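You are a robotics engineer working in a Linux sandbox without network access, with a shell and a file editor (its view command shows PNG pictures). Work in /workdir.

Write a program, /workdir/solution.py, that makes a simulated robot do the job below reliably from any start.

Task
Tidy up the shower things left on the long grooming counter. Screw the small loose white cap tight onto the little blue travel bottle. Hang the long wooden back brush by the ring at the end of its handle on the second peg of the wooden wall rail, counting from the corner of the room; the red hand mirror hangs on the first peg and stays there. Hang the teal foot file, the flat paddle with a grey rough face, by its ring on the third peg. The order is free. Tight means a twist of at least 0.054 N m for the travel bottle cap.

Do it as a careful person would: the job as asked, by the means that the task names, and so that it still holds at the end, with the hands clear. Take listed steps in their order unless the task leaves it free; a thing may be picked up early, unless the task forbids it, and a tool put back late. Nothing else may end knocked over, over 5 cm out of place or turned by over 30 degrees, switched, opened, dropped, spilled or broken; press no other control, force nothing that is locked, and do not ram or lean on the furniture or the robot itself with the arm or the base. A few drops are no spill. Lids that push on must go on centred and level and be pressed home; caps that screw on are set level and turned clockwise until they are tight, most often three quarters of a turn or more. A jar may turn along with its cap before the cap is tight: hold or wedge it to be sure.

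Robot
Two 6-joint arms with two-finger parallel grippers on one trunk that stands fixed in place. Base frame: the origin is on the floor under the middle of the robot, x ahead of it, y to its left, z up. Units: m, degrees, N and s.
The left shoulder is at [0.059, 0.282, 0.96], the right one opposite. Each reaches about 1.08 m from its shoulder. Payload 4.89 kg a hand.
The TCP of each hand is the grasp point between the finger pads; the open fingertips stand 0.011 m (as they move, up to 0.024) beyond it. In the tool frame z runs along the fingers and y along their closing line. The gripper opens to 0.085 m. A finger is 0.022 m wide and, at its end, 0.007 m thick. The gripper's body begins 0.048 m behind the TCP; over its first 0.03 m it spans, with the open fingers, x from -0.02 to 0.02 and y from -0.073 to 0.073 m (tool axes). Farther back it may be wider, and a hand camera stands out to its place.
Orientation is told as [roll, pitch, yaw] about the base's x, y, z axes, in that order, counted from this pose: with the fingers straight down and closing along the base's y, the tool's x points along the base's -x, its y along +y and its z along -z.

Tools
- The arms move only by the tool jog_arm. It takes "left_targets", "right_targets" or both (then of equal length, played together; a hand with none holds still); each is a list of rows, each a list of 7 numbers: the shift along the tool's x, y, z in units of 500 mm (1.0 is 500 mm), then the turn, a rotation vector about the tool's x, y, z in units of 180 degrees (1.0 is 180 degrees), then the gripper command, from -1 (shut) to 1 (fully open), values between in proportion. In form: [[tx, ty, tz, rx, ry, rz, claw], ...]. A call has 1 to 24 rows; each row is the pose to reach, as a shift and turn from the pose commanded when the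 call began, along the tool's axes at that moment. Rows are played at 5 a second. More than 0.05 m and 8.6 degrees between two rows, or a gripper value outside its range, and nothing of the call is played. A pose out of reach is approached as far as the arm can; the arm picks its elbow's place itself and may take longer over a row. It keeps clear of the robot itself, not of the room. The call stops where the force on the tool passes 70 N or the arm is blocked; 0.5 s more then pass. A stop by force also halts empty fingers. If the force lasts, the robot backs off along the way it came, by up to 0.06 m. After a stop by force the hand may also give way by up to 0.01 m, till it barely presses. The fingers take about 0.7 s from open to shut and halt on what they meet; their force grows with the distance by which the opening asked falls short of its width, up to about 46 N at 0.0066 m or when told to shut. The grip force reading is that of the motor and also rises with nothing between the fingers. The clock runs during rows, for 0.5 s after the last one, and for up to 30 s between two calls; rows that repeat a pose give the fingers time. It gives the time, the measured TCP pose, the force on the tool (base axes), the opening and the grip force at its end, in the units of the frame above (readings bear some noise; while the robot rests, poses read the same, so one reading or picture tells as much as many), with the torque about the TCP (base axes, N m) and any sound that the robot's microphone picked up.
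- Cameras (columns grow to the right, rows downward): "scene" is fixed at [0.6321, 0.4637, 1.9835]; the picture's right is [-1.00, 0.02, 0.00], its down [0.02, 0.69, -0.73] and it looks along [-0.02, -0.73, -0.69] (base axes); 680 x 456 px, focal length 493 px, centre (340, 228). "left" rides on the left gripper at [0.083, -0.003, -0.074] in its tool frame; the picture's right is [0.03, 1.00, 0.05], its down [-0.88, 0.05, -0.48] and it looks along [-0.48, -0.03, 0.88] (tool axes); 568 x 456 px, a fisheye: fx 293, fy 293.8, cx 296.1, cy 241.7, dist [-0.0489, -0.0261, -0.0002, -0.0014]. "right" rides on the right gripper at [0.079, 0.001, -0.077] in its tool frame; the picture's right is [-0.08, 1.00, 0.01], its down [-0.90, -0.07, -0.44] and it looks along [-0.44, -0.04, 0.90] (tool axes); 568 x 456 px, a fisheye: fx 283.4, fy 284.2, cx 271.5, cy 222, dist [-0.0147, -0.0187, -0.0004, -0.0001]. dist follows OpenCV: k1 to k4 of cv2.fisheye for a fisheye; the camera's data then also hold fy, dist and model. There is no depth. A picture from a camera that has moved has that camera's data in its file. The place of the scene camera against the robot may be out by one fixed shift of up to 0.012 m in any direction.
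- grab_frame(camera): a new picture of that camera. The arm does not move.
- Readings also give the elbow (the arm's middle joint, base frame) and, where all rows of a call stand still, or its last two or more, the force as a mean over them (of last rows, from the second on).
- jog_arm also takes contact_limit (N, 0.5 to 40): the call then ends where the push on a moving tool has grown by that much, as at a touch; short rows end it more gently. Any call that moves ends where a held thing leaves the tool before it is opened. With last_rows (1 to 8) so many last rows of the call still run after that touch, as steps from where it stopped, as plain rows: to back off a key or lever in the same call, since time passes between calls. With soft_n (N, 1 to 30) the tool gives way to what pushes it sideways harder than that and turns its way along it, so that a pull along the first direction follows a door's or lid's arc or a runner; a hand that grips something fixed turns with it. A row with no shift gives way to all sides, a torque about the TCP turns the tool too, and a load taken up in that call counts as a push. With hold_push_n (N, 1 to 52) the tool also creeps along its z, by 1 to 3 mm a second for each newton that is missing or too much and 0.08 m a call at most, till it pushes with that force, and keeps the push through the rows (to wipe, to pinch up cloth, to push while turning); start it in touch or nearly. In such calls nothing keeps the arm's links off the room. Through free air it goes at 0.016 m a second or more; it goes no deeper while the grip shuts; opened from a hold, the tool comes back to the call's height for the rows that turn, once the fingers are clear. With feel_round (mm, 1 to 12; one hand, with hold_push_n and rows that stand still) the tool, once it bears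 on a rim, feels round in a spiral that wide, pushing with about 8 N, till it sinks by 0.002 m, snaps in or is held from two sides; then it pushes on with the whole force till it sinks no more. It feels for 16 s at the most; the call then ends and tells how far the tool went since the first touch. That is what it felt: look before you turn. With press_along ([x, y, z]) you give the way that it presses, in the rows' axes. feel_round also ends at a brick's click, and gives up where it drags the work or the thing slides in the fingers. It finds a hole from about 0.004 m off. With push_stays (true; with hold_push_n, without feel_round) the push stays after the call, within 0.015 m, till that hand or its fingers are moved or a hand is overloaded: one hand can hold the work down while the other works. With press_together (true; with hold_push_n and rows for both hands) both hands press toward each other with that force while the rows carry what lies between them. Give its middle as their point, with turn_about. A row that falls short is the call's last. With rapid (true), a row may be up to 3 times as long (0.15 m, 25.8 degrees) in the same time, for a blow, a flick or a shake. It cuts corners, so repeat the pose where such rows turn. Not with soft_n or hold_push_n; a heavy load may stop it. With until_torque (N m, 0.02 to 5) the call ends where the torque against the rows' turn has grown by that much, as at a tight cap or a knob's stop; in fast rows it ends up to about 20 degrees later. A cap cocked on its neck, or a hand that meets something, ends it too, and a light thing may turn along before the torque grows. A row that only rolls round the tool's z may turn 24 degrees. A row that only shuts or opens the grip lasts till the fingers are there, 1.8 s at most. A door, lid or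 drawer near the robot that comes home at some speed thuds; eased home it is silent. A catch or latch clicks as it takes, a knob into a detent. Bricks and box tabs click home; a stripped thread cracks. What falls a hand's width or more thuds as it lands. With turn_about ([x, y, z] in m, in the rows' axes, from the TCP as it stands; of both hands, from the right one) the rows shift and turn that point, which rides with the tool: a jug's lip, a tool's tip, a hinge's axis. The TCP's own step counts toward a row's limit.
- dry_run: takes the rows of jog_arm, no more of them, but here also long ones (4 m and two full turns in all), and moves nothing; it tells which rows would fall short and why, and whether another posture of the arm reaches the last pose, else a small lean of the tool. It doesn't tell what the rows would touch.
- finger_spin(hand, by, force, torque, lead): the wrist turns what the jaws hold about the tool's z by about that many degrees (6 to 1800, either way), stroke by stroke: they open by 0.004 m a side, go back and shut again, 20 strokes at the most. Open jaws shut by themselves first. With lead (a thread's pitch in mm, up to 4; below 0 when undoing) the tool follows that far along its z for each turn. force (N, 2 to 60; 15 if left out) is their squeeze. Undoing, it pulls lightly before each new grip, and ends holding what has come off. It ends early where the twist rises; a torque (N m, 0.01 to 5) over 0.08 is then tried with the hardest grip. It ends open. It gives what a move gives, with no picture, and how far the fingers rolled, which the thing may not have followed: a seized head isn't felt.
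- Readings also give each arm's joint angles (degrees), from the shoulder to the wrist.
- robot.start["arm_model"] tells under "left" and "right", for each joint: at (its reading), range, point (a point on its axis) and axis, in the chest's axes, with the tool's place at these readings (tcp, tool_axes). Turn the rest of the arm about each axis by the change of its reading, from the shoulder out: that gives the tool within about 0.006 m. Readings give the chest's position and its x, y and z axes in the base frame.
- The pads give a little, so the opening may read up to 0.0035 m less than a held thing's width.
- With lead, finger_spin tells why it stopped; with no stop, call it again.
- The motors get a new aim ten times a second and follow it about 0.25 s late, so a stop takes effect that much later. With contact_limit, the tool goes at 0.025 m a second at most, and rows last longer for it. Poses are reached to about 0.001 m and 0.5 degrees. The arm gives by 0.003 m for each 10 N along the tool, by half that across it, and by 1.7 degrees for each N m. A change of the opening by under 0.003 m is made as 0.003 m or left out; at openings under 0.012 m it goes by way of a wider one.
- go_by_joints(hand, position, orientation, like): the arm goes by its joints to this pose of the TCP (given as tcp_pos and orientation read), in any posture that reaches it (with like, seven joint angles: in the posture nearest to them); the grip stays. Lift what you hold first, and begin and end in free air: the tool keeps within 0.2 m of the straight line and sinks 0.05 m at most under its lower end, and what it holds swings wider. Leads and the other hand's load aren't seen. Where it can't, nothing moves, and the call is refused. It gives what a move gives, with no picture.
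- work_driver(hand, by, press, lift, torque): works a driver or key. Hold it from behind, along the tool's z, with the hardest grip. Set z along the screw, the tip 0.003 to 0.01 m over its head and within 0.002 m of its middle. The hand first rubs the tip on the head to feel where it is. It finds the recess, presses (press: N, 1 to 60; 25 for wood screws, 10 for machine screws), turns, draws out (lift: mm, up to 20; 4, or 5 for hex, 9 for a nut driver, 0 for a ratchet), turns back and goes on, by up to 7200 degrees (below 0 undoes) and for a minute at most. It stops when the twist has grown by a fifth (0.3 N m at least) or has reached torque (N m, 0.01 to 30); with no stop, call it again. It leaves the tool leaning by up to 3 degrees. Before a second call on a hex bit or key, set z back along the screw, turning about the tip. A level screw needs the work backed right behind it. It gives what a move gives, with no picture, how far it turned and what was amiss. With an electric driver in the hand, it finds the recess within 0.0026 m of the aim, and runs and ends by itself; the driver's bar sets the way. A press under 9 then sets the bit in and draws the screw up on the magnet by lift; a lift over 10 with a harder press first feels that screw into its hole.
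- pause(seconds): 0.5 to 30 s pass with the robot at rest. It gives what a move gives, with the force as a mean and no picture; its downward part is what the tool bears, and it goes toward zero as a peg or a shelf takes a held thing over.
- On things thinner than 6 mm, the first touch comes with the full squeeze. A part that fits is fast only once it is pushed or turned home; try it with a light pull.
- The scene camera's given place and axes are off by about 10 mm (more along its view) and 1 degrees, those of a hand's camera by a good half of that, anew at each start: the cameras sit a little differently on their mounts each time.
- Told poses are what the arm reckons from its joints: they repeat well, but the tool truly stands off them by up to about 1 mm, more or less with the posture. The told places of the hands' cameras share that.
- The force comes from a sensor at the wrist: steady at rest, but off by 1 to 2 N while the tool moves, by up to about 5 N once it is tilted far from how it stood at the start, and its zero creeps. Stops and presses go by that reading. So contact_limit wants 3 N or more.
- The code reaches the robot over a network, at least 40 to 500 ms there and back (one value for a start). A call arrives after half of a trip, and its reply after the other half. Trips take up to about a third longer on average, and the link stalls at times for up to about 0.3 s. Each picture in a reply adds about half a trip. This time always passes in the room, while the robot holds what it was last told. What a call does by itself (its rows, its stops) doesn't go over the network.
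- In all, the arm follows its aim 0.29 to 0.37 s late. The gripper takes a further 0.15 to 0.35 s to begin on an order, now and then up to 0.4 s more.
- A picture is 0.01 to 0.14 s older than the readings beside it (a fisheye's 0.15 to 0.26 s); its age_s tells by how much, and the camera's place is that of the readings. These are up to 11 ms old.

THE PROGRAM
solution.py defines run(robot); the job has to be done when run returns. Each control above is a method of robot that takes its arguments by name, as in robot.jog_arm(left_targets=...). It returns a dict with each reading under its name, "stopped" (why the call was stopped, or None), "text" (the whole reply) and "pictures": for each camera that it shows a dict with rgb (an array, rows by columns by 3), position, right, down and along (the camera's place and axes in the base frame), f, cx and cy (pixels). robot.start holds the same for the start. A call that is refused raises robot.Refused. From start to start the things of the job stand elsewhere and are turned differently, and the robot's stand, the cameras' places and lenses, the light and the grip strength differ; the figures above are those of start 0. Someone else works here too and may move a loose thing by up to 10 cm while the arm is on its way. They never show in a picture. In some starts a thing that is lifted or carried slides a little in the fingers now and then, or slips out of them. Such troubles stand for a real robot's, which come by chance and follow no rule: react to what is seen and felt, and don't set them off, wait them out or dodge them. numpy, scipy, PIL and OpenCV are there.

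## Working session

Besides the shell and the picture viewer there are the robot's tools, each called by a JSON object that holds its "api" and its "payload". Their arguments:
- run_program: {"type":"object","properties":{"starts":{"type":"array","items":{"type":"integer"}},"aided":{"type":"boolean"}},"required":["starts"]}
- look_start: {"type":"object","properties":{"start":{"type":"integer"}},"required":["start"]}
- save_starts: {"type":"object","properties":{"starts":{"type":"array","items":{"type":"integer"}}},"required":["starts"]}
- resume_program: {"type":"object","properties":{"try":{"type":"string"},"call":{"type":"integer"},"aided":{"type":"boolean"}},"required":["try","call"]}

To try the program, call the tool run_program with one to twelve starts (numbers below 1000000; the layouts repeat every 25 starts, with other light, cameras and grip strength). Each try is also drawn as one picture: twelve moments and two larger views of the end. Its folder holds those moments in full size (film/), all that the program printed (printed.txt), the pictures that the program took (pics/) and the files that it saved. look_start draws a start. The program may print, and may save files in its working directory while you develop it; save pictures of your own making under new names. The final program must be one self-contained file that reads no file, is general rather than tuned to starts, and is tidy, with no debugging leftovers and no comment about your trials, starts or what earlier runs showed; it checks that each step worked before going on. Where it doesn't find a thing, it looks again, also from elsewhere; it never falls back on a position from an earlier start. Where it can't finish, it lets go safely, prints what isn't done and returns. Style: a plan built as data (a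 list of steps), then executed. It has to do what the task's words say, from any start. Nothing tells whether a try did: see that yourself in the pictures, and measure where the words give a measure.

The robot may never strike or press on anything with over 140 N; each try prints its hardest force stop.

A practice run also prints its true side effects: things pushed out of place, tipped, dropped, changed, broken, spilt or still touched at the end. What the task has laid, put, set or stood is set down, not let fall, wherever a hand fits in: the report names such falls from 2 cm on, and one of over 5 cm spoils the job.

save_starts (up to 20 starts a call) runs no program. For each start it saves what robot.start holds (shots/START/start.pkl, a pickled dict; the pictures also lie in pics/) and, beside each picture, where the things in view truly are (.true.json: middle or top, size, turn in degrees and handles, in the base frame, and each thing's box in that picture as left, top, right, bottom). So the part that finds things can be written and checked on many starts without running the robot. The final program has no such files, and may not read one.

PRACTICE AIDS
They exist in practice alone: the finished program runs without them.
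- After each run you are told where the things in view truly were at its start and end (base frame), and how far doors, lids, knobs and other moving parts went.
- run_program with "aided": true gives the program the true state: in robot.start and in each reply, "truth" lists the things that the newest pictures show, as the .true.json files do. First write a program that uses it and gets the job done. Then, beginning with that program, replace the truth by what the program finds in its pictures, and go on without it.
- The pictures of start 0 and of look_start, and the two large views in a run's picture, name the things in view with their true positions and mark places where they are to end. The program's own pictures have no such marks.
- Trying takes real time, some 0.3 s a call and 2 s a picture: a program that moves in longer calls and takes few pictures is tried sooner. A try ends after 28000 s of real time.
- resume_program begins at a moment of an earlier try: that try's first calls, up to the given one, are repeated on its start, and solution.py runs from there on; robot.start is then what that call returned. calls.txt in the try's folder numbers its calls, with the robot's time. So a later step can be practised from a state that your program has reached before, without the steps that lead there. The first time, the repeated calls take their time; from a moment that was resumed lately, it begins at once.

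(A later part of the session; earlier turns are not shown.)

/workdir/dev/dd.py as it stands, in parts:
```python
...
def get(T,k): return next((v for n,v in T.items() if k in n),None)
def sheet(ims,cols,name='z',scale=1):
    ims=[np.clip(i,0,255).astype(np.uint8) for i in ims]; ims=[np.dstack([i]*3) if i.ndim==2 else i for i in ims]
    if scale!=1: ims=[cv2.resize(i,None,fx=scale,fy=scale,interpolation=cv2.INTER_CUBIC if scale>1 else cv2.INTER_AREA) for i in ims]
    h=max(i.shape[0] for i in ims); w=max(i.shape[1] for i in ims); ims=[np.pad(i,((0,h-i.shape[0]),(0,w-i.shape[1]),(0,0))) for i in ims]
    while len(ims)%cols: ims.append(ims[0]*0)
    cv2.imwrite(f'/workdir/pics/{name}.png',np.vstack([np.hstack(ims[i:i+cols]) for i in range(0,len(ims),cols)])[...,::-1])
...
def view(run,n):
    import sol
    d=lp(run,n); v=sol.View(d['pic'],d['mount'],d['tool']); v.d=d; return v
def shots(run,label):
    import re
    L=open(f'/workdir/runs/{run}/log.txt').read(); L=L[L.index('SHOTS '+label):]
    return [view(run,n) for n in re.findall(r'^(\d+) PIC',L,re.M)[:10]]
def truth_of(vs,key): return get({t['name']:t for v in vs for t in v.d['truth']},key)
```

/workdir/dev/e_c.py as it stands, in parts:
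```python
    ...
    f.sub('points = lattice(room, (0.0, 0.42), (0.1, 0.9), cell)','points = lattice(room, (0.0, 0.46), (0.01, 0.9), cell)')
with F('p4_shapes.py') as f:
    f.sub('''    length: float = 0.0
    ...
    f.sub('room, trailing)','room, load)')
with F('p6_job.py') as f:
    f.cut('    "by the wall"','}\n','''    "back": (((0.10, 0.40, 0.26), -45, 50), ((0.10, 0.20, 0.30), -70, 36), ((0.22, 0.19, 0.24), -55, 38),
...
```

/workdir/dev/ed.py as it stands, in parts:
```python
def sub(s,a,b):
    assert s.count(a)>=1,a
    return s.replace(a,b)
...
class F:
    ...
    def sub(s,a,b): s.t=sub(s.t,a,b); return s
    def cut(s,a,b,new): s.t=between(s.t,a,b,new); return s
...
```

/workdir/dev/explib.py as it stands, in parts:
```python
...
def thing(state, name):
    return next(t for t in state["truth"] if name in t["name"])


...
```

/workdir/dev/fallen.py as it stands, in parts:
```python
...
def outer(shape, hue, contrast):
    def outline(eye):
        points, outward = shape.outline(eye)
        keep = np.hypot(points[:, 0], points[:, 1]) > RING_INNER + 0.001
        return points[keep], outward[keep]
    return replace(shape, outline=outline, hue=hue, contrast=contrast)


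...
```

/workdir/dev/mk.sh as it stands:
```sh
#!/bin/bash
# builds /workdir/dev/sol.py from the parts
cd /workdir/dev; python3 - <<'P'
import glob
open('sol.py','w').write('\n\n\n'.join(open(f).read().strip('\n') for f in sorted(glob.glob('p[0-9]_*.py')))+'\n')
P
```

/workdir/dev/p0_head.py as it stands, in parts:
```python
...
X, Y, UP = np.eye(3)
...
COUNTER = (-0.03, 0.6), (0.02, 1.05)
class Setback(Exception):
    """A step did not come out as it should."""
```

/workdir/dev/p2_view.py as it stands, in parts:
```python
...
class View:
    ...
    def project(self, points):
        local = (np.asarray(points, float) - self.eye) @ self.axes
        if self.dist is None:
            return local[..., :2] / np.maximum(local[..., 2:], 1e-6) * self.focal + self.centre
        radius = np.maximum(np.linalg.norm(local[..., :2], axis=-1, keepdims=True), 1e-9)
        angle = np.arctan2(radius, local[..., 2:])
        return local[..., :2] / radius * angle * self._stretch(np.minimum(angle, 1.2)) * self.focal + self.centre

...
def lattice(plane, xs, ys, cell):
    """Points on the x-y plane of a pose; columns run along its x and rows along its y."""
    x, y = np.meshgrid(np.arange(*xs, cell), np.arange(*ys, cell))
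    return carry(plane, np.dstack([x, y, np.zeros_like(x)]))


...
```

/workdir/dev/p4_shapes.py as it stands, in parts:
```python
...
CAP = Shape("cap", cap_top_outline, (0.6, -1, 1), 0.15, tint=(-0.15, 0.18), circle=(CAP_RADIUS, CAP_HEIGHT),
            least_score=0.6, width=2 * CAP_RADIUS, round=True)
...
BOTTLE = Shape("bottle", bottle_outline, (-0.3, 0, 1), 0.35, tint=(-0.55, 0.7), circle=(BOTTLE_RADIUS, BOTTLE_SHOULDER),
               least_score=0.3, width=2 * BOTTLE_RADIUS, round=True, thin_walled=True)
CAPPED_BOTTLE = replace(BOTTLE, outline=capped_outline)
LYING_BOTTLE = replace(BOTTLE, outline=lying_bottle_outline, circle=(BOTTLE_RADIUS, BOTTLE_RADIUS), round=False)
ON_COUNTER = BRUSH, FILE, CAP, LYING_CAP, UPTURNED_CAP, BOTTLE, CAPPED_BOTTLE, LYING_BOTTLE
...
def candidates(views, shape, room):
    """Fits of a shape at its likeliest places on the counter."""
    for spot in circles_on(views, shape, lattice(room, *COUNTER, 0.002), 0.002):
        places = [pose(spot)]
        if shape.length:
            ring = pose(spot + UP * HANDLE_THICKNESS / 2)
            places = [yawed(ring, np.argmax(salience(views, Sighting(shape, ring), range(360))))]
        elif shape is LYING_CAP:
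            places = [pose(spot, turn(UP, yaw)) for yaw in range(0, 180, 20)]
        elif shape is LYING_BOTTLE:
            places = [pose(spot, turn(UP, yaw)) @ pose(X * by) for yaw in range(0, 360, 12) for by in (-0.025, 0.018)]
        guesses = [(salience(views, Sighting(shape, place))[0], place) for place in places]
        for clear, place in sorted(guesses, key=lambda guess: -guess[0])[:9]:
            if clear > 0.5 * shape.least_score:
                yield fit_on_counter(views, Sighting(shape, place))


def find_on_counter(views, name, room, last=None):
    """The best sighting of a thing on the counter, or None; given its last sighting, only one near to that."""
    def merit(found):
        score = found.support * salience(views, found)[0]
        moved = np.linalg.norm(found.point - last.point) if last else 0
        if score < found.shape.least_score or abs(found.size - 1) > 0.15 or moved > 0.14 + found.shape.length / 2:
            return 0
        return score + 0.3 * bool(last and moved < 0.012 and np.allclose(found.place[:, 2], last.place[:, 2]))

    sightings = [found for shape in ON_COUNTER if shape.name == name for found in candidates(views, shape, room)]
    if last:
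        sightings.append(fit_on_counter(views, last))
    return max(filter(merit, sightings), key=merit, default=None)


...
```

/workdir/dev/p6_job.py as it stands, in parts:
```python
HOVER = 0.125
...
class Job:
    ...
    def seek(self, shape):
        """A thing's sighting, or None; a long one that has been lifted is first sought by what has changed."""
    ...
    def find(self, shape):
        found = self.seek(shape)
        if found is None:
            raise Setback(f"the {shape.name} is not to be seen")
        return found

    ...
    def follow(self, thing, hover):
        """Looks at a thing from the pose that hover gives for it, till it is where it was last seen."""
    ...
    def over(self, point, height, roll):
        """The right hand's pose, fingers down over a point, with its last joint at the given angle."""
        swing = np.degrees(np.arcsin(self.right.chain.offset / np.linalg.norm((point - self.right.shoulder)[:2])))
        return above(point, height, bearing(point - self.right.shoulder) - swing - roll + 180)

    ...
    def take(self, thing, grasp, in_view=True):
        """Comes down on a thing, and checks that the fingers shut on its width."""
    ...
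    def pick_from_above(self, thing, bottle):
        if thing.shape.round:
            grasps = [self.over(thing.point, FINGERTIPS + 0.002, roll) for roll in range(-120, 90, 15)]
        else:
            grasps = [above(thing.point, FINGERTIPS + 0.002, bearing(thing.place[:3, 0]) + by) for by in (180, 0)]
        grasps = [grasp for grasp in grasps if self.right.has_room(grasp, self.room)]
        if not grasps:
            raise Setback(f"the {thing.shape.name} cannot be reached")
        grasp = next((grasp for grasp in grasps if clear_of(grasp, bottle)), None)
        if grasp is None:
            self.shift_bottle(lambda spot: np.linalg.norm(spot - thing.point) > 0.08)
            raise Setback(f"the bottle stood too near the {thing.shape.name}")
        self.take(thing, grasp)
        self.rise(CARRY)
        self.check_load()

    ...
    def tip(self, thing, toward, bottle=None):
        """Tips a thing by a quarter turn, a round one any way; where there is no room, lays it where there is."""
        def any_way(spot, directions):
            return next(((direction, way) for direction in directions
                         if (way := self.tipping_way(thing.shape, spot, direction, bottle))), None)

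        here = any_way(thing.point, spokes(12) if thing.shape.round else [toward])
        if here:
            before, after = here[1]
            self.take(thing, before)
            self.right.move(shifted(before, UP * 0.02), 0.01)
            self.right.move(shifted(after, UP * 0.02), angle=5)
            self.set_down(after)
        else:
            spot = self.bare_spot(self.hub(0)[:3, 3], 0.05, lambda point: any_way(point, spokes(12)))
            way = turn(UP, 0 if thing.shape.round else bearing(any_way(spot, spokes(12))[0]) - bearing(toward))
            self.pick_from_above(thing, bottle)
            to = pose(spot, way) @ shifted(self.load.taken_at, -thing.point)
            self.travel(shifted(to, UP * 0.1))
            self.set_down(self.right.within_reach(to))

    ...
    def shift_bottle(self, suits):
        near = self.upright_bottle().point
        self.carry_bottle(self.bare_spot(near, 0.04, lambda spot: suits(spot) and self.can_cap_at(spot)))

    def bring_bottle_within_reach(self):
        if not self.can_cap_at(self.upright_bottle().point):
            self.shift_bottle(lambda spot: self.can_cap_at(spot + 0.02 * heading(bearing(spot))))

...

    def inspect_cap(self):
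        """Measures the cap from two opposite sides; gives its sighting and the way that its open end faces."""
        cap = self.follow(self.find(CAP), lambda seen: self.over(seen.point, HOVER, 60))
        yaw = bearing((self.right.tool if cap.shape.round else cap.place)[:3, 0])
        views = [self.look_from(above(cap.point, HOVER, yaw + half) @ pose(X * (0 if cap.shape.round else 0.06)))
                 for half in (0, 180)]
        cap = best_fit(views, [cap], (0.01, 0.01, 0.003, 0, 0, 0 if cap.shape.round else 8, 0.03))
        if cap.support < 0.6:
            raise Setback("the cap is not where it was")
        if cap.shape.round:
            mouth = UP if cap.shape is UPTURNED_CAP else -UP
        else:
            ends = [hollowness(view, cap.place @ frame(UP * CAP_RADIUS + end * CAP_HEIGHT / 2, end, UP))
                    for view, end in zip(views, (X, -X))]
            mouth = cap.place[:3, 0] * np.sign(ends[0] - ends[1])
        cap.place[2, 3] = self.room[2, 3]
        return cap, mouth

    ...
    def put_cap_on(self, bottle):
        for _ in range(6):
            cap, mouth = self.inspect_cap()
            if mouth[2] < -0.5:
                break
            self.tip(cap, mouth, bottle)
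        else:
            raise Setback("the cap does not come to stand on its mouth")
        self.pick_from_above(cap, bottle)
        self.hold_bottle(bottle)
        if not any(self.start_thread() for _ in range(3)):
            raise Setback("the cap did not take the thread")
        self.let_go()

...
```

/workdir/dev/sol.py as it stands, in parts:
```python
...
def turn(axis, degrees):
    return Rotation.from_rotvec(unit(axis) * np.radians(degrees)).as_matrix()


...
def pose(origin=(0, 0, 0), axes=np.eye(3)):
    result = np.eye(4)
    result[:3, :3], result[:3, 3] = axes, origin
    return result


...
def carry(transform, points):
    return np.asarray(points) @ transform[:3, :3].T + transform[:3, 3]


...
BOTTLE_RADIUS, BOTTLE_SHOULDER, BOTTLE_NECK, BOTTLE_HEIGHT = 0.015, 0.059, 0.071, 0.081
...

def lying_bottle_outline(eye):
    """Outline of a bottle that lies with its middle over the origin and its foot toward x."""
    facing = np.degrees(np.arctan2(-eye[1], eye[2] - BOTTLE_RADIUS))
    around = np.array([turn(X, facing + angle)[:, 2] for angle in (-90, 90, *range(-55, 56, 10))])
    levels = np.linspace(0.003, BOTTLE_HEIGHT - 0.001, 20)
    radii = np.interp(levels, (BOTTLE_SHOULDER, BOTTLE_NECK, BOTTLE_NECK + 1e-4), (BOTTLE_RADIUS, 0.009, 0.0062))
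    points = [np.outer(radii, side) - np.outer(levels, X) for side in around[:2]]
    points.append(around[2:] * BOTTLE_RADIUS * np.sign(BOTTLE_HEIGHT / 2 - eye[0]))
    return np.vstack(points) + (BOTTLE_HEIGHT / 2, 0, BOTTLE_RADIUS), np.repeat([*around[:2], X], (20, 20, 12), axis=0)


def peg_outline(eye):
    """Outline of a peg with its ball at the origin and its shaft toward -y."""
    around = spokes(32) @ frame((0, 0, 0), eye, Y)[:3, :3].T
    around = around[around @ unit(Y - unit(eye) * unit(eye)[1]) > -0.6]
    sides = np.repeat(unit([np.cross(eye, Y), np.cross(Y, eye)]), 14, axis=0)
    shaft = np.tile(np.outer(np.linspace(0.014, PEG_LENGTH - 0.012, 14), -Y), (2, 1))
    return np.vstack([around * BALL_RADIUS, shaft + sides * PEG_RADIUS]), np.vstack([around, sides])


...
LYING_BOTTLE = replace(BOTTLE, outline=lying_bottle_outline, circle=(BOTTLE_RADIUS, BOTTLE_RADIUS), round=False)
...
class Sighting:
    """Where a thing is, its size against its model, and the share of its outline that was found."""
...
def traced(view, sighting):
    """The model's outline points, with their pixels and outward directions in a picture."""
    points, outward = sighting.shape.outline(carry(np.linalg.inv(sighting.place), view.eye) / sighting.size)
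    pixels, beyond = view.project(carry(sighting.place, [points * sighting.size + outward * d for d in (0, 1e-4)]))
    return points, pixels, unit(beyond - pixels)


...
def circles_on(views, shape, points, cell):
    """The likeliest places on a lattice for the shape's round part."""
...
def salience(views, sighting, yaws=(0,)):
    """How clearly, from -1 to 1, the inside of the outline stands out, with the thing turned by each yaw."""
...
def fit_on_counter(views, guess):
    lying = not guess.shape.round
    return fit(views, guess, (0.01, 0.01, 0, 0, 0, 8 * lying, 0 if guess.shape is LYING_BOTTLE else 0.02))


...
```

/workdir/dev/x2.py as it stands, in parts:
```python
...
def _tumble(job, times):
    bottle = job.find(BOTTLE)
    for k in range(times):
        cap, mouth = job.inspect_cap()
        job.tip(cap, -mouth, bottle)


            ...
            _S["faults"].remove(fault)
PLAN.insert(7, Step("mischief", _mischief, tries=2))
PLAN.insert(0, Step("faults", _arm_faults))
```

```bash
cd /workdir/dev && cat dd.py t29.py t27.py; sed -i 's/PLAN.insert(7, Step("mischief"/PLAN.insert(8, Step("mischief"/' x2.py; cat fake.py | head -80
```

```text
import pickle,cv2,numpy as np
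np.set_printoptions(precision=1,suppress=True,linewidth=220)
STARTS=[0,1,2,3,4,5,6,8,9,10,12,13]
def ld(s,n,run='013'): return pickle.load(open(f'/workdir/runs/{run}_start{s}/{n}.pkl','rb'))
def things(s):
    out={}
    for n in 'B1 B2 B3 B4 R1 R3 c0'.split(): out.update({t['name']:t for t in ld(s,n)['truth']})
    return out
def get(T,k): return next((v for n,v in T.items() if k in n),None)
def sheet(ims,cols,name='z',scale=1):
    ims=[np.clip(i,0,255).astype(np.uint8) for i in ims]; ims=[np.dstack([i]*3) if i.ndim==2 else i for i in ims]
    if scale!=1: ims=[cv2.resize(i,None,fx=scale,fy=scale,interpolation=cv2.INTER_CUBIC if scale>1 else cv2.INTER_AREA) for i in ims]
    h=max(i.shape[0] for i in ims); w=max(i.shape[1] for i in ims); ims=[np.pad(i,((0,h-i.shape[0]),(0,w-i.shape[1]),(0,0))) for i in ims]
    while len(ims)%cols: ims.append(ims[0]*0)
    cv2.imwrite(f'/workdir/pics/{name}.png',np.vstack([np.hstack(ims[i:i+cols]) for i in range(0,len(ims),cols)])[...,::-1])
def views(s,names):
    import sol
    c=pickle.load(open('/workdir/dev/cal.pkl','rb'))[s]
    return [sol.View(ld(s,n)['pic'],c['mount2']) for n in names.split()]
def true_place(s,key):
    import sol
    t=get(things(s),key); c=np.array(t['centre']); c[2]=ld(s,'start')['room'][2,3]
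    if 'brush' in key or 'file' in key:
        u=-sol.heading(t['yaw']); return sol.frame(c+u*(t['size'][0]/2-0.018)+sol.UP*0.0045,sol.UP,u)
    return sol.pose(c)
def overlay(v,shape,f,k=3,pad=12):
    import sol
    _,p,n=sol.traced(v,shape,f); lo=np.clip(p.min(0).astype(int)-pad,0,[560,450]); hi=np.maximum(p.max(0).astype(int)+pad,lo+5)
    im=cv2.resize(v.rgb[lo[1]:hi[1],lo[0]:hi[0]].astype(np.uint8),None,fx=k,fy=k,interpolation=cv2.INTER_CUBIC)
    for q in (p-lo+0.5)*k-0.5: cv2.circle(im,(int(round(q[0])),int(round(q[1]))),1,(255,0,0),-1)
    return im
def lp(run,n):
    import glob
    d=pickle.load(open(glob.glob(f'/workdir/runs/{run}/p{int(n):03d}.pkl')[0],'rb')); d['pic']['rgb']=cv2.imdecode(d['pic']['rgb'],1); return d
def view(run,n):
    import sol
    d=lp(run,n); v=sol.View(d['pic'],d['mount'],d['tool']); v.d=d; return v
def shots(run,label):
    import re
    L=open(f'/workdir/runs/{run}/log.txt').read(); L=L[L.index('SHOTS '+label):]
    return [view(run,n) for n in re.findall(r'^(\d+) PIC',L,re.M)[:10]]
def truth_of(vs,key): return get({t['name']:t for v in vs for t in v.d['truth']},key)
# small things after falls
from dd import *; from sol import *; import sys,time
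from multiprocessing import Pool
def scores(vs,name,room,t):
    tr={}; fa={}
    for sh in ON_COUNTER:
        if sh.name!=name: continue
        n=next(k for k,v in globals().items() if v is sh)[:4]
        for f in candidates(vs,sh,room):
            if abs(f.size-1)>0.15: continue
            d=tr if np.linalg.norm((f.point-t['centre'])[:2])<0.008 else fa; d[n]=max(d.get(n,0),round(float(f.support*salience(vs,f)[0]),2))
    return f'{tr} false { {k:v for k,v in fa.items() if v>0.2} }'.replace("'",'')
def job(s):
    B=shots(f'023_start{s}','small'); room=B[0].d['room']; name,key={'cap':('cap','bottle cap'),'bottle':('bottle','shampoo bottle')}[sys.argv[1]]; t=truth_of(B,key)
    return f"{s} tilt {t['tilt']} at {carry(np.linalg.inv(room),t['centre'])*100} F {scores(B[:4],name,room,t)} | B {scores(B[4:],name,room,t)}"
if __name__=='__main__':
    for r in Pool(2).map(job,(26,27,28,29,31,32,33,34,35,38)): print(r)
from dd import *; from fallen import *; import time,sys
from multiprocessing import Pool
def job(a):
    s,label,shape,key=J[a]; r=f'023_start{s}'; A=shots(r,'before'); B=shots(r,label); room=B[0].d['room']; t=truth_of(B,key); dbg={}; t0=time.time()
    f=find_fallen(B,A,shape,room,dbg); v=B[7]; im=v.rgb.copy()
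    if f is None: return f'{s} {label} None',im[:330]
    e=carry(np.linalg.inv(f.place),t['centre'])+X*(t['size'][0]/2-0.018); b=dbg['best']
    for q in traced(v,f)[1]: cv2.circle(im,tuple(int(round(x)) for x in q),1,(255,0,0),-1)
    im[...,2]+=dbg['masks'][7].rgb[...,0]*8
    return f'{s} {label} hull {dbg["hull"]} sup {[round(x[0],2) for x in b[::3]]} rough {b[0][1]:.2f} cover {b[0][2]:.2f} err {e*1000} yaw {(bearing(-f.place[:3,0])-t["yaw"]+180)%360-180:.0f} tilt {np.degrees(np.arccos(f.place[2,2])):.0f}/{t["tilt"]} {time.time()-t0:.0f}s'.replace('np.float64',''),im[:330]
J=[(s,*x) for s in (26,27,28,29,31,32,33,34,35,38) for x in (('brush',BRUSH,'back brush'),('file',FILE,'foot file')) if (s,x[0]) not in ((26,'brush'),(27,'file'),(38,'file'))]
J=[j for j in J if len(sys.argv)<2 or j[1]==sys.argv[1]]
R=Pool(2).map(job,range(len(J)))
for r in R: print(r[0])
sheet([r[1] for r in R],4,scale=0.65)
# kinematic test of sol.py with a fake robot and true sightings
import sys,pickle,numpy as np, sol as M
from sol import *
import tr
np.set_printoptions(precision=3,suppress=True,linewidth=200)
class Fake:
    class Refused(Exception): pass
    def __init__(s,k,mod=None):
        s.start=pickle.load(open(f'/workdir/shots/{k}/start.pkl','rb')); T=tr.truth(k); s.room=tr.room_of(T); s.st=dict(s.start); s.st['text']=''
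        z0=s.room[2,3]; s.at={}
        for sh,key in ((BRUSH,'back brush'),(FILE,'foot file'),(BOTTLE,'shampoo bottle')):
            t=tr.get(T,key); c=np.array(t['centre']); c[2]=z0; u=-heading(t['yaw'])
            s.at[sh.name]=frame(c+u*(t['size'][0]/2-0.018)+UP*0.0045,UP,u) if sh.length else pose(c)
        s.at['cap']=pose(carry(s.room,(0.085,0.565,0))); s.ch={d:Chain(s.start,d) for d in ('left','right')}; s.worst={}; s.held=None; s.q5=0; s.apart=9; s.calls=0; s.capped=False
        if mod: mod(s)
    def tool(s,d): return pose(s.st[d+'_tcp_pos'],Rotation.from_euler('xyz',s.st[d+'_orientation'],degrees=True).as_matrix()@FINGERS_DOWN)
    def put(s,d,T,q):
        s.st[d+'_tcp_pos']=T[:3,3]; s.st[d+'_orientation']=Rotation.from_matrix(T[:3,:3]@FINGERS_DOWN.T).as_euler('xyz',degrees=True); s.st[d+'_joint angles']=np.insert(q,2,0)
    def pts(s,d):
        b=s.ch[d].bones(np.delete(s.st[d+'_joint angles'],2)); P=[b[0]+0.138*b[4],b[1]+0.138*b[4],b[1],b[2],b[2]+0.134*b[4],b[3],b[3]+0.12*b[5]]
        return np.vstack([np.linspace(p,q,5) for p,q in zip(P,P[1:])])
    def jog_arm(s,**kw):
        s.st['stopped']=None; s.calls+=1; s.capped|='feel_round' in kw
        for d in ('left','right'):
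            if d+'_targets' not in kw: continue
            rows=kw[d+'_targets']; T0=last=s.tool(d); assert 1<=len(rows)<=24
            if kw.get('contact_limit')==3 or kw.get('contact_limit')==5 and rows[-1][2]<-0.005 and s.held and s.held[0]=='cap' or 'until_torque' in kw:
                rows=rows[:max(1,int(len(rows)*0.4))]; s.st['stopped']='asked'
            for r in rows:
                T=T0@pose(np.array(r[:3])*0.5,Rotation.from_rotvec(np.array(r[3:6])*np.pi).as_matrix()); q0=np.delete(s.st[d+'_joint angles'],2); q=s.ch[d].inverse(T,np.sign(q0[4]))
                g=gap(last,T); assert g[0]<0.048 and g[1]<8.3 and -1<=r[6]<=1,(g,r); last=T
                assert q is not None and np.abs(q-q0).max()<35,(q,q0)
                s.put(d,T,q); s.q5=max(s.q5,abs(q[4])); s.apart=min(s.apart,np.linalg.norm(s.pts('left')[:,None]-s.pts('right'),axis=2).min())
                c=getattr(s.job,d).clearances(q,s.room)[:6]
                for i,n in enumerate(KEEP_OUT): s.worst[n[:4]]=round(float(min(s.worst.get(n[:4],9),c[:,i].min())),3)
            w=(rows[-1][6]+1)*0.0425
            if d=='right' and s.held: s.at[s.held[0]]=T@s.held[1]
            if d=='right': s.held=None
            for n,W in (('back brush',0.02),('foot file',0.017),('cap',0.0207),('bottle',0.03)):
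                p=carry(np.linalg.inv(s.at[n]),T[:3,3])
                if w<W and ((abs(p[1])<0.01 and -0.11<p[0]<0 and abs(p[2])<0.03) if n[1] in 'ao' and ' ' in n else np.hypot(*p[:2])<0.015 and p[2]<(0.075 if n=='bottle' else 0.035)):
                    w=W
                    if d=='right': s.held=n,np.linalg.inv(T)@s.at[n]
            if not s.held: s.at['bottle']=pose([*s.at['bottle'][:2,3],s.room[2,3]])
            s.st[d+'_width']=w; s.st['t']+=0.2*len(rows)+0.9; s.st['right_moment']=[0,0,0.2 if len(rows)==1 and rows[0][5]>0.003 else 0]
        return dict(s.st)
    def go_by_joints(s,hand,position,orientation,like):
        q=np.delete(like,2); s.put(hand,s.ch[hand].forward(q),q); return dict(s.st)
    def pause(s,seconds): s.st['t']+=seconds+0.9; return dict(s.st)
    def grab_frame(s,camera): s.st['t']+=0.6; return s.start
def trial(k,mod=None,verbose=True):
    F=Fake(k,mod); out=[]
    M.View=lambda *a:type('V',(),dict(open=np.zeros(1),tool=a[2])); M.find_fallen=lambda *a:None; M.counter_height=lambda *a:0; M.find_room=lambda *a:F.room.copy()
    class Cal:
        def __init__(s,r): s.mount=np.zeros(6); s.height=r[2,3]
        add=solve=lambda *a:None
    M.Calibration=Cal
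    M.find_on_counter=lambda v,sh,room,near=None:Sighting([x for x in ON_COUNTER if x.name==sh][1 if F.capped and sh=='bottle' else 0],F.at[sh].copy(),1,1)
    M.fit=lambda v,g,*a:Sighting(g.shape,F.at[g.shape.name].copy(),1,1); M.best_fit=lambda v,g,*a:M.fit(v,g[0])
    M.find_rail=lambda *a:np.array([0.275,0.015,0.481]); M.hollowness=lambda *a:0; M.hangs_on=lambda *a:True
    M.find_pegs=lambda *a:{2:F.room@pose((0.33,0.0825,0.481)),3:F.room@pose((0.2205,0.0825,0.481))}
    def bare(v,room):
        P=lattice(room,(0,0.42),(0.1,0.9),0.004); L=carry(np.linalg.inv(room),P); d=np.minimum(L[...,0],0.26-L[...,0])
        for n,T in F.at.items():
            for x in np.arange(0,{'back brush':0.3,'foot file':0.17}.get(n,0)+0.001,0.02): d=np.minimum(d,np.linalg.norm(P-carry(T,-X*x),axis=2)-0.02)
        return P,d
    M.bare_spots=bare
    class J(Job):
        def __init__(s,r): super().__init__(r); F.job=s
        def threading_way(s,peg):
            w=super().threading_way(peg); s.att=ATT[-1]; return w
        def leave_hanging(s,peg):
            T=s.right.tool; super().leave_hanging(peg); out.append(f'{len(out)}{s.att} turn {gap(T,s.right.tool)[1]:.0f}')
        def carry_bottle(s,to): out.append('carry %.3f'%np.linalg.norm(to-F.at['bottle'][:3,3])); super().carry_bottle(to)
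    ATT=[]
    M.ring_on=lambda peg,d,*a:(ATT.append(tuple(map(float,a))),ring_on(peg,d,*a))[1]
    M.Job=J; M.print=lambda *a:out.append(' '.join(a))
    M.run(F)
    if verbose: print(k,'t %.0f'%F.st['t'],F.calls,'q5 %.0f apart %.2f'%(F.q5,F.apart),list(F.worst.values()),list(dict.fromkeys(out)))
    return F,out
```

```bash
cd /workdir/dev && cat > t30.py <<'E'
from dd import *; from sol import *
ims=[]
for s in (26,27,28,29,31,32,33,34,35,38):
    B=shots(f'023_start{s}','small'); room=B[0].d['room']; t=truth_of(B,'shampoo bottle')
    print(s,t['tilt'],t['yaw'],carry(np.linalg.inv(room),t['centre'])*100,np.array(t['size'])*1000)
    if t['tilt']<45: continue
    for v in B[:4]:
        p=v.project(t['centre']); im=cv2.getRectSubPix(v.rgb.astype(np.uint8),(120,120),(float(p[0]),float(p[1]))); ims.append(im)
sheet(ims,8,scale=1.6)
E
python3 t30.py
```

```text
26 0 152.0 [ 6.  29.6  3.9] [30. 30. 81.]
27 90 157.0 [ 3.4 55.5  1.4] [30. 30. 81.]
28 0 174.0 [30.  43.2  4. ] [30. 30. 81.]
29 90 -111.0 [32.8 32.7  1.5] [30. 30. 81.]
31 90 23.0 [ 3.6 36.9  1.4] [30. 30. 81.]
32 90 93.0 [23.3 63.8  1.5] [30. 30. 81.]
33 90 24.0 [ 6.3 66.5  1.4] [30. 30. 81.]
34 90 -37.0 [ 4.1 30.3  1.4] [30. 30. 81.]
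35 90 179.0 [14.1 46.   1.4] [30. 30. 81.]
38 90 -29.0 [21.8 63.8  1.3] [30. 30. 81.]
```

View /workdir/pics/z.png

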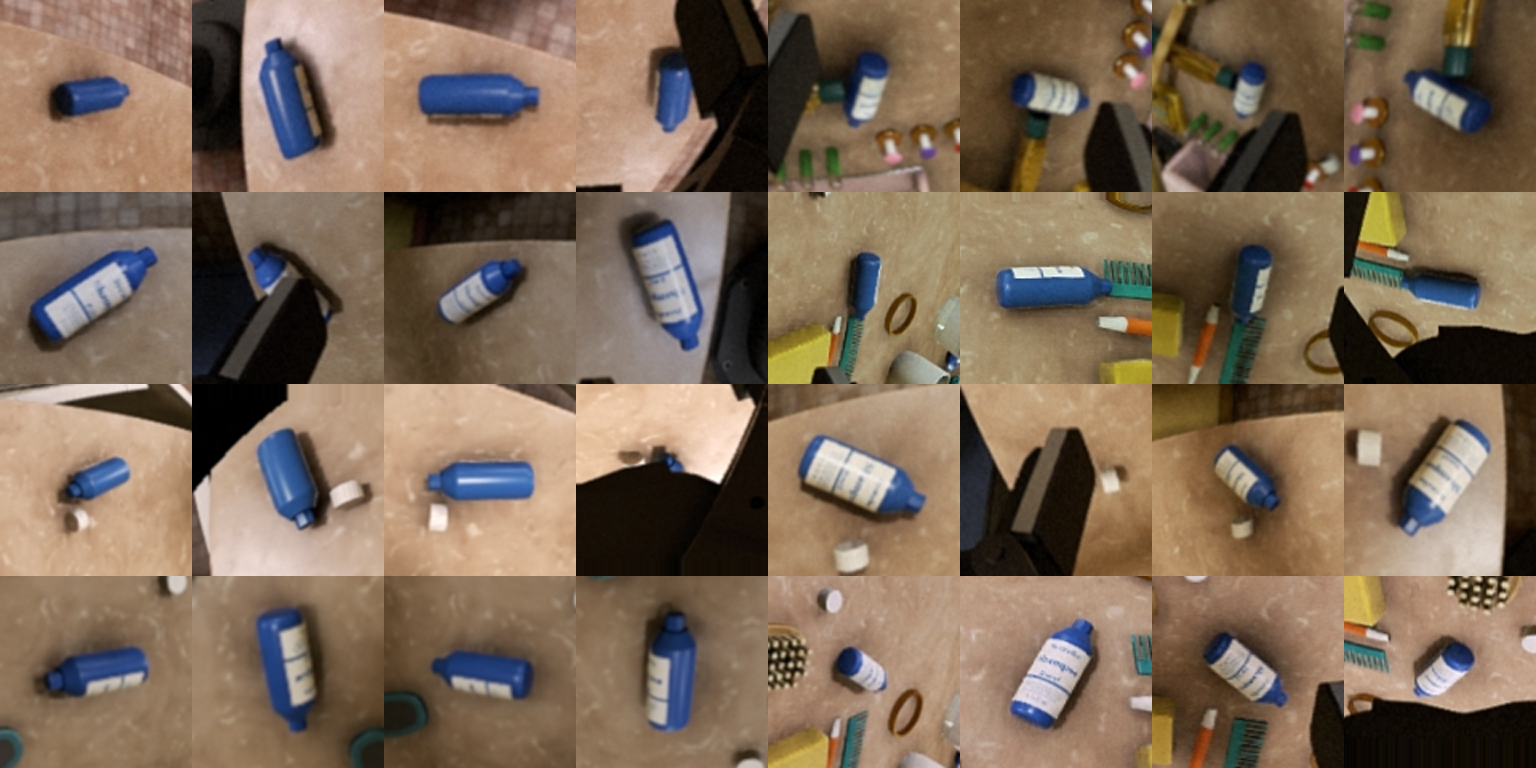

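```bash
cd /workdir/dev && cat > e_d.py <<'E'
from ed import F
with F('p4_shapes.py') as f:
    f.cut('def lying_bottle_outline','def peg_outline','''def lying_bottle_outline(eye):
    """The two ends, beyond the label, of a bottle that lies with its middle over the origin and its foot toward x."""
    facing = np.degrees(np.arctan2(-eye[1], eye[2] - BOTTLE_RADIUS))
    around = np.array([turn(X, facing + angle)[:, 2] for angle in (-90, 90, *range(-77, 78, 14))])
    levels = np.append((0.003, 0.005), np.linspace(0.053, BOTTLE_HEIGHT - 0.001, 14))
    radii = np.interp(levels, (BOTTLE_SHOULDER, BOTTLE_NECK, BOTTLE_NECK + 1e-4), (BOTTLE_RADIUS, 0.009, 0.0062))
    points = [np.outer(radii, side) - np.outer(levels, X) for side in around[:2]]
    points.append(around[2:] * BOTTLE_RADIUS * np.sign(BOTTLE_HEIGHT / 2 - eye[0]))
    return np.vstack(points) + (BOTTLE_HEIGHT / 2, 0, BOTTLE_RADIUS), np.repeat([*around[:2], X], (16, 16, 12), axis=0)


''')
E
cat ed.py; python3 e_d.py && ./mk.sh && sed -n '/def lying_bottle_outline/,/def peg_outline/p' sol.py | tail -5 && python3 t29.py bottle
```

```text
def sub(s,a,b):
    assert s.count(a)>=1,a
    return s.replace(a,b)
def between(s,a,b,new):
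    i=s.index(a); j=s.index(b,i+1) if b else len(s)
    return s[:i]+new+s[j:]
class F:
    def __init__(s,n): s.n=n; s.t=open(n).read()
    def sub(s,a,b): s.t=sub(s.t,a,b); return s
    def cut(s,a,b,new): s.t=between(s.t,a,b,new); return s
    def __enter__(s): return s
    def __exit__(s,e,*a):
        if e is None: open(s.n,'w').write(s.t)
    points.append(around[2:] * BOTTLE_RADIUS * np.sign(BOTTLE_HEIGHT / 2 - eye[0]))
    return np.vstack(points) + (BOTTLE_HEIGHT / 2, 0, BOTTLE_RADIUS), np.repeat([*around[:2], X], (16, 16, 12), axis=0)


def peg_outline(eye):
26 tilt 0 at [ 6.  29.6  3.9] F {BOTT: 0.78, CAPP: 0.28} false {} | B {BOTT: 0.65, CAPP: 0.23} false {}
27 tilt 90 at [ 3.4 55.5  1.4] F {LYIN: 0.66} false {} | B {} false {}
28 tilt 0 at [30.  43.2  4. ] F {BOTT: 0.96, CAPP: 0.24, LYIN: 0.03} false {} | B {BOTT: 0.84, CAPP: 0.27} false {}
29 tilt 90 at [32.8 32.7  1.5] F {} false {} | B {LYIN: 0.42} false {}
31 tilt 90 at [ 3.6 36.9  1.4] F {LYIN: 0.65} false {} | B {} false {}
32 tilt 90 at [23.3 63.8  1.5] F {LYIN: 0.66} false {} | B {} false {}
33 tilt 90 at [ 6.3 66.5  1.4] F {LYIN: 0.62} false {LYIN: 0.21} | B {} false {}
34 tilt 90 at [ 4.1 30.3  1.4] F {LYIN: 0.52} false {} | B {LYIN: 0.37} false {}
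35 tilt 90 at [14.1 46.   1.4] F {LYIN: 0.65} false {} | B {LYIN: 0.44} false {}
38 tilt 90 at [21.8 63.8  1.3] F {LYIN: 0.04} false {} | B {} false {}
```

```bash
cd /workdir/dev && cat > t31.py <<'E'
from dd import *; from sol import *; import sol
ims=[]
for s in (27,29,31,32,33,34,35,38):
    B=shots(f'023_start{s}','small'); room=B[0].d['room']; t=truth_of(B,'shampoo bottle'); c=np.array(t['centre']); c[2]=room[2,3]
    fs=[fit_on_counter(B[:4],Sighting(LYING_BOTTLE,pose(c,turn(UP,y)))) for y in range(0,360,20)]
    f=max(fs,key=lambda f:f.support*salience(B[:4],f)[0]); print(s,'sup %.2f sal %.2f'%(f.support,salience(B[:4],f)[0]),carry(np.linalg.inv(f.place),c)*1000)
    for r in (0.015,0.011):
        sp=circles_on(B[:4],replace(LYING_BOTTLE,circle=(r,0.015)),lattice(room,*COUNTER,0.002),0.002)
        print('   ',r,[np.round(p[:2]*1000).tolist() for p in carry(np.linalg.inv(f.place),sp)])
    for v in B[:4]:
        p=v.project(t['centre']); im=cv2.resize(cv2.getRectSubPix(v.rgb.astype(np.uint8),(96,96),(float(p[0]),float(p[1]))),None,fx=2,fy=2,interpolation=cv2.INTER_CUBIC)
        for q in (traced(v,f)[1]-p+48)*2-0.5: cv2.circle(im,tuple(int(round(x)) for x in q),1,(255,0,0),-1)
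        ims.append(im)
sheet(ims,8)
E
python3 t31.py
```

```text
27 sup 0.81 sal 0.80 [1.6 1.2 0. ]
    0.015 [[29.0, 0.0], [-15.0, -0.0], [4.0, -1.0]]
    0.011 [[32.0, -3.0], [-25.0, 1.0], [196.0, 47.0]]
29 sup 0.60 sal 0.62 [ 1.1 -1.1  0. ]
    0.015 [[36.0, 2.0]]
    0.011 [[36.0, 2.0]]
31 sup 0.75 sal 0.84 [1.7 0.2 0. ]
    0.015 [[-17.0, 0.0]]
    0.011 [[-29.0, 4.0]]
32 sup 0.81 sal 0.80 [2. 1. 0.]
    0.015 [[30.0, 1.0], [-19.0, -3.0]]
    0.011 [[-31.0, -2.0], [34.0, 3.0], [-12.0, 4.0], [16.0, 4.0]]
33 sup 0.81 sal 0.77 [1.5 0.3 0. ]
    0.015 [[32.0, 0.0], [-13.0, -0.0], [13.0, -0.0]]
    0.011 [[-21.0, 0.0], [35.0, -3.0], [-345.0, -128.0]]
34 sup 0.71 sal 0.73 [1.  0.6 0. ]
    0.015 [[-23.0, -2.0]]
    0.011 [[-22.0, -0.0]]
35 sup 0.77 sal 0.83 [2.4 0.  0. ]
    0.015 [[-13.0, 0.0], [31.0, 1.0], [17.0, 2.0]]
    0.011 [[33.0, 4.0], [-19.0, 1.0], [21.0, 5.0]]
38 sup 0.60 sal 0.52 [3.5 0.5 0. ]
    0.015 [[33.0, -1.0]]
    0.011 [[41.0, 0.0], [341.0, -15.0]]
```

View /workdir/pics/z.png

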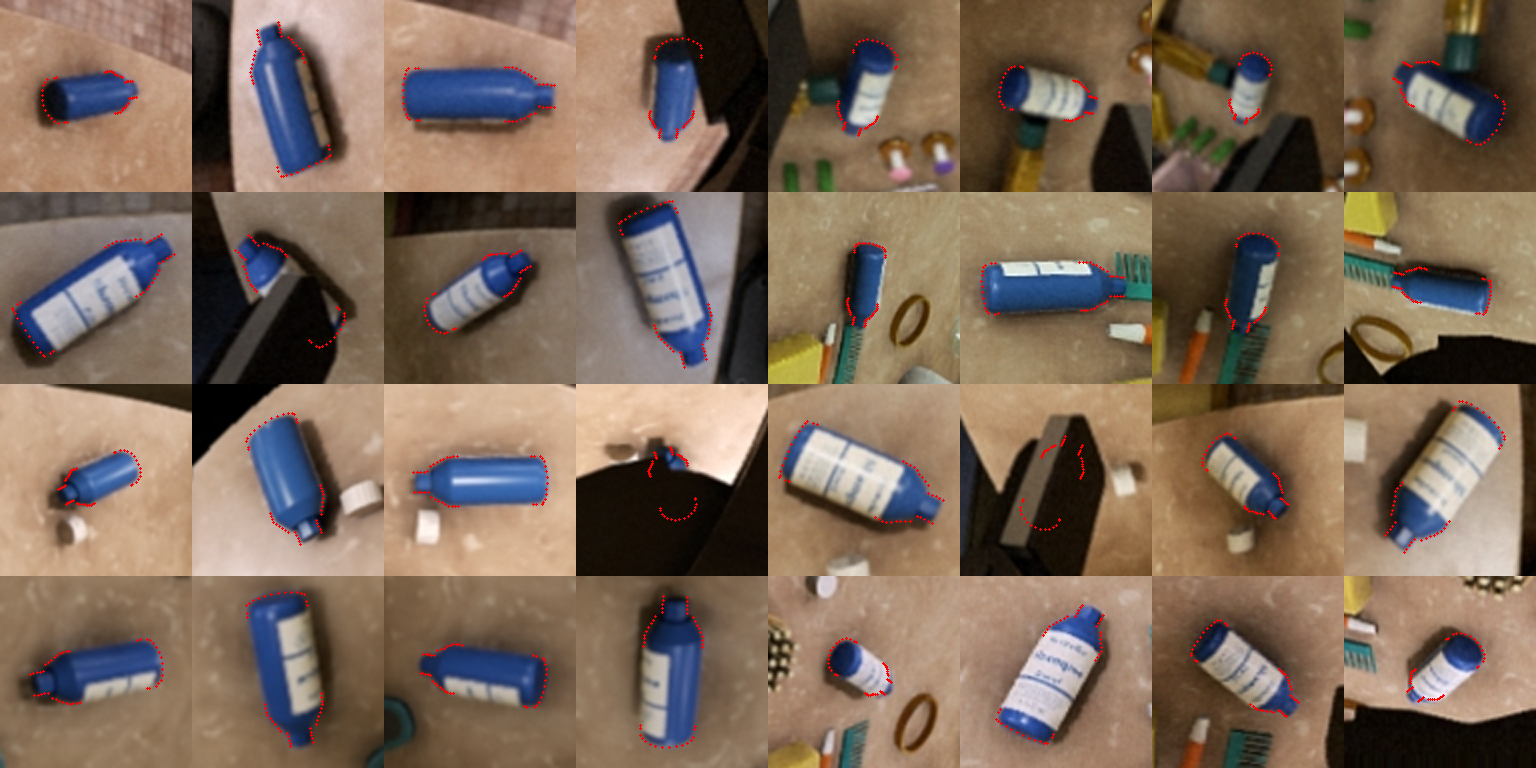

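```bash
cd /workdir/dev && cat > e_e.py <<'E'
from ed import F
with F('p4_shapes.py') as f:
    f.sub("for by in (-0.025, 0.018)]","for by in (-0.033, 0.018)]")
    f.sub("np.sign(BOTTLE_HEIGHT / 2 - eye[0]))","np.sign(BOTTLE_HEIGHT / 2 - eye[0]) - X * 0.002)")
    f.sub("np.append((0.003, 0.005), np.linspace(0.053,","np.append((0.004, 0.006), np.linspace(0.055,")
    f.sub("LYING_BOTTLE = replace(BOTTLE, outline=lying_bottle_outline, circle=(BOTTLE_RADIUS, BOTTLE_RADIUS), round=False)",
          "LYING_BOTTLE = replace(BOTTLE, outline=lying_bottle_outline, circle=(BOTTLE_RADIUS, BOTTLE_RADIUS), least_score=0.26,\n                       round=False)")
E
python3 e_e.py && ./mk.sh && python3 t29.py bottle; cat > t32.py <<'E'
from dd import *; from sol import *
import re
for r,ns in (('022_start0',[159]),('022_start12',[177]),('022_start5',[201,205])):
    for n in ns:
        v=view(r,n); t=get({t['name']:t for t in v.d['truth']},'shampoo bottle'); f=find_on_counter([v],'bottle',v.d['room'])
        print(r,n,v.d['who'],f and (f.shape is LYING_BOTTLE,round(f.support,2),salience([v],f),carry(np.linalg.inv(f.place),t['centre'])*1000))
E
python3 t32.py
```

```text
26 tilt 0 at [ 6.  29.6  3.9] F {BOTT: 0.78, CAPP: 0.28} false {} | B {BOTT: 0.65, CAPP: 0.23} false {}
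27 tilt 90 at [ 3.4 55.5  1.4] F {LYIN: 0.61} false {} | B {} false {}
28 tilt 0 at [30.  43.2  4. ] F {BOTT: 0.96, CAPP: 0.24} false {} | B {BOTT: 0.84, CAPP: 0.27} false {}
29 tilt 90 at [32.8 32.7  1.5] F {} false {} | B {LYIN: 0.48} false {}
31 tilt 90 at [ 3.6 36.9  1.4] F {LYIN: 0.64} false {} | B {} false {}
32 tilt 90 at [23.3 63.8  1.5] F {LYIN: 0.67} false {LYIN: 0.23} | B {} false {}
33 tilt 90 at [ 6.3 66.5  1.4] F {LYIN: 0.69} false {} | B {} false {}
34 tilt 90 at [ 4.1 30.3  1.4] F {LYIN: 0.6} false {} | B {LYIN: 0.37} false {}
35 tilt 90 at [14.1 46.   1.4] F {LYIN: 0.69} false {} | B {LYIN: 0.46} false {}
38 tilt 90 at [21.8 63.8  1.3] F {LYIN: 0.29} false {} | B {} false {}
022_start0 159 find_bottle>find>survey (False, np.float64(0.72), array([0.7]), array([12.4, 41.7, 15.2]))
022_start12 177 tip>take>confirm None
022_start5 201 bring_bottle_within_reach>upright_bottle>follow (True, np.float64(0.7), array([0.8]), array([-1.4, -0.2, 13.4]))
022_start5 205 tip>take>confirm None
```

```bash
cd /workdir/dev && sed -i 's/for yaw in range(0, 360, 12) for by in (-0.033, 0.018)/for yaw in range(0, 360, 5) for by in (-0.033, 0.018)/' p4_shapes.py && ./mk.sh && python3 t29.py bottle | grep -E "^(29|38|32)"; cat > t32.py <<'E'
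from dd import *; from sol import *
for s in (29,38):
    B=shots(f'023_start{s}','small'); room=B[0].d['room']; t=truth_of(B,'shampoo bottle'); vs=B[:4]
    for spot in circles_on(vs,LYING_BOTTLE,lattice(room,*COUNTER,0.002),0.002):
        places=[pose(spot, turn(UP, yaw)) @ pose(X * by) for yaw in range(0, 360, 5) for by in (-0.033, 0.018)]
        g=sorted([(salience(vs, Sighting(LYING_BOTTLE, place))[0], place) for place in places],key=lambda g:-g[0])[:9]
        for c,p in g:
            f=fit_on_counter(vs,Sighting(LYING_BOTTLE,p))
            print(s,round(c,2),carry(np.linalg.inv(p),t['centre'])*1000,round(f.support,2),salience(vs,f),carry(np.linalg.inv(f.place),t['centre'])*1000)
E
python3 t32.py
```

```text
29 tilt 90 at [32.8 32.7  1.5] F {LYIN: 0.35} false {} | B {LYIN: 0.49} false {}
32 tilt 90 at [23.3 63.8  1.5] F {LYIN: 0.67} false {LYIN: 0.22} | B {} false {}
38 tilt 90 at [21.8 63.8  1.3] F {LYIN: 0.29} false {} | B {} false {}
29 0.52 [-2.2 -2.5 14.9] 0.58 [0.6] [-0.6 -1.2 14.9]
29 0.46 [ 9.4 22.2 14.9] 0.41 [0.4] [ 7.  23.1 14.9]
29 0.46 [17.3 -0.6 14.9] 0.29 [0.5] [10.6  0.6 14.9]
29 0.46 [14.2 14.4 14.9] 0.35 [0.4] [14.4 14.3 14.9]
29 0.46 [ 7.4 24.5 14.9] 0.37 [0.4] [ 9.  22.9 14.9]
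29 0.45 [ 0.1 30.3 14.9] 0.37 [0.4] [ 3.9 25.2 14.9]
29 0.44 [12.8 17.1 14.9] 0.33 [0.4] [14.6 14.4 14.9]
29 0.44 [-2.6 31.7 14.9] 0.28 [0.5] [-0.1 24.5 14.9]
29 0.43 [ 2.7 28.6 14.9] 0.3 [0.3] [ 8.1 26.3 14.9]
38 0.62 [ 3.9  0.8 13.3] 0.57 [0.5] [ 1.7  0.4 13.3]
38 0.48 [10.9 -3.3 13.3] 0.36 [0.5] [12.9 -1.1 13.3]
38 0.48 [11.1 -0.8 13.3] 0.42 [0.4] [15.   0.2 13.3]
38 0.48 [11.1  1.7 13.3] 0.35 [0.5] [10.7  0.3 13.3]
38 0.45 [  9.1 -10.7  13.3] 0.37 [0.4] [ 10.8 -13.1  13.3]
38 0.44 [10.5 -5.8 13.3] 0.29 [0.5] [ 9.8 -3.2 13.3]
38 0.44 [ 9.9 -8.3 13.3] 0.33 [0.4] [ 10.5 -11.   13.3]
38 0.43 [  8.  -13.   13.3] 0.33 [0.3] [ 12.9 -16.   13.3]
38 0.42 [10.8  4.3 13.3] 0.31 [0.4] [11.8  9.2 13.3]
```

```bash
cd /workdir/dev && cat > e_f.py <<'E'
from ed import F
with F('p4_shapes.py') as f:
    f.cut("        score = found.support * salience(views, found)[0]","    sightings = [found for shape",'''        margin = found.support * salience(views, found)[0] - found.shape.least_score
        moved = np.linalg.norm(found.point - last.point) if last else 0
        if margin < 0 or abs(found.size - 1) > 0.15 or moved > 0.14 + found.shape.length / 2:
            return 0
        return margin + 0.3 * bool(last and moved < 0.012 and np.allclose(found.place[:, 2], last.place[:, 2]))

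''')
with F('p6_job.py') as f:
    f.sub("            self.take(thing, before)\n","            self.take(thing, before, in_view=thing.shape is not LYING_BOTTLE)\n")
    f.sub('''            self.shift_bottle(lambda spot: np.linalg.norm(spot - thing.point) > 0.08)
            raise Setback(f"the bottle stood too near the {thing.shape.name}")
''','''            self.clear_bottle_from(thing.point)
''')
    f.sub('''    def bring_bottle_within_reach(self):''','''    def clear_bottle_from(self, point):
        self.shift_bottle(lambda spot: np.linalg.norm(spot - point) > 0.1)
        raise Setback("the bottle had to be moved out of the way first")

    def bring_bottle_within_reach(self):''')
    f.sub('''    def inspect_cap(self):''','''    def inspect_cap(self, bottle):''')
    f.sub('''        cap = self.follow(self.find(CAP), lambda seen: self.over(seen.point, HOVER, 60))
''','''        cap = (self.seek(CAP) or bottle) if CAP.name in self.moved else self.find(CAP)
        if np.linalg.norm(cap.point - bottle.point) < 0.045:
            self.clear_bottle_from(cap.point)
        cap = self.follow(cap, lambda seen: self.over(seen.point, HOVER, 60))
''')
    f.sub("cap, mouth = self.inspect_cap()","cap, mouth = self.inspect_cap(bottle)")
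with F('x2.py') as f:
    f.sub("job.inspect_cap()","job.inspect_cap(bottle)")
E
python3 e_f.py && ./mk.sh && sed -n 80,120p fake.py && time python3 fake.py 0 14
```

```text
    return F,out
if __name__=='__main__':
    for k in map(int,sys.argv[1:]) if sys.argv[1:] else range(14): trial(k)
0 t 356 97 q5 150 apart 0.18 [-0.024, 0.055, -0.005, 0.108, 0.067] ['0(27.0, 8.0, 0.0) turn 5', '1(27.0, 8.0, 0.0) turn 5', 'All done.']Traceback (most recent call last):
  File "/workdir/dev/fake.py", line 82, in <module>
    for k in map(int,sys.argv[1:]) if sys.argv[1:] else range(14): trial(k)
                                                                   ~~~~~^^^
  File "/workdir/dev/fake.py", line 52, in trial
    F=Fake(k,mod); out=[]
  File "/workdir/dev/fake.py", line 9, in __init__
    s.start=pickle.load(open(f'/workdir/shots/{k}/start.pkl','rb')); T=tr.truth(k); s.room=tr.room_of(T); s.st=dict(s.start); s.st['text']=''
                        ~~~~^^^^^^^^^^^^^^^^^^^^^^^^^^^^^^^^^^^^^^
FileNotFoundError: [Errno 2] No such file or directory: '/workdir/shots/14/start.pkl'

real	0m3.104s
user	0m3.273s
sys	0m0.032s
```

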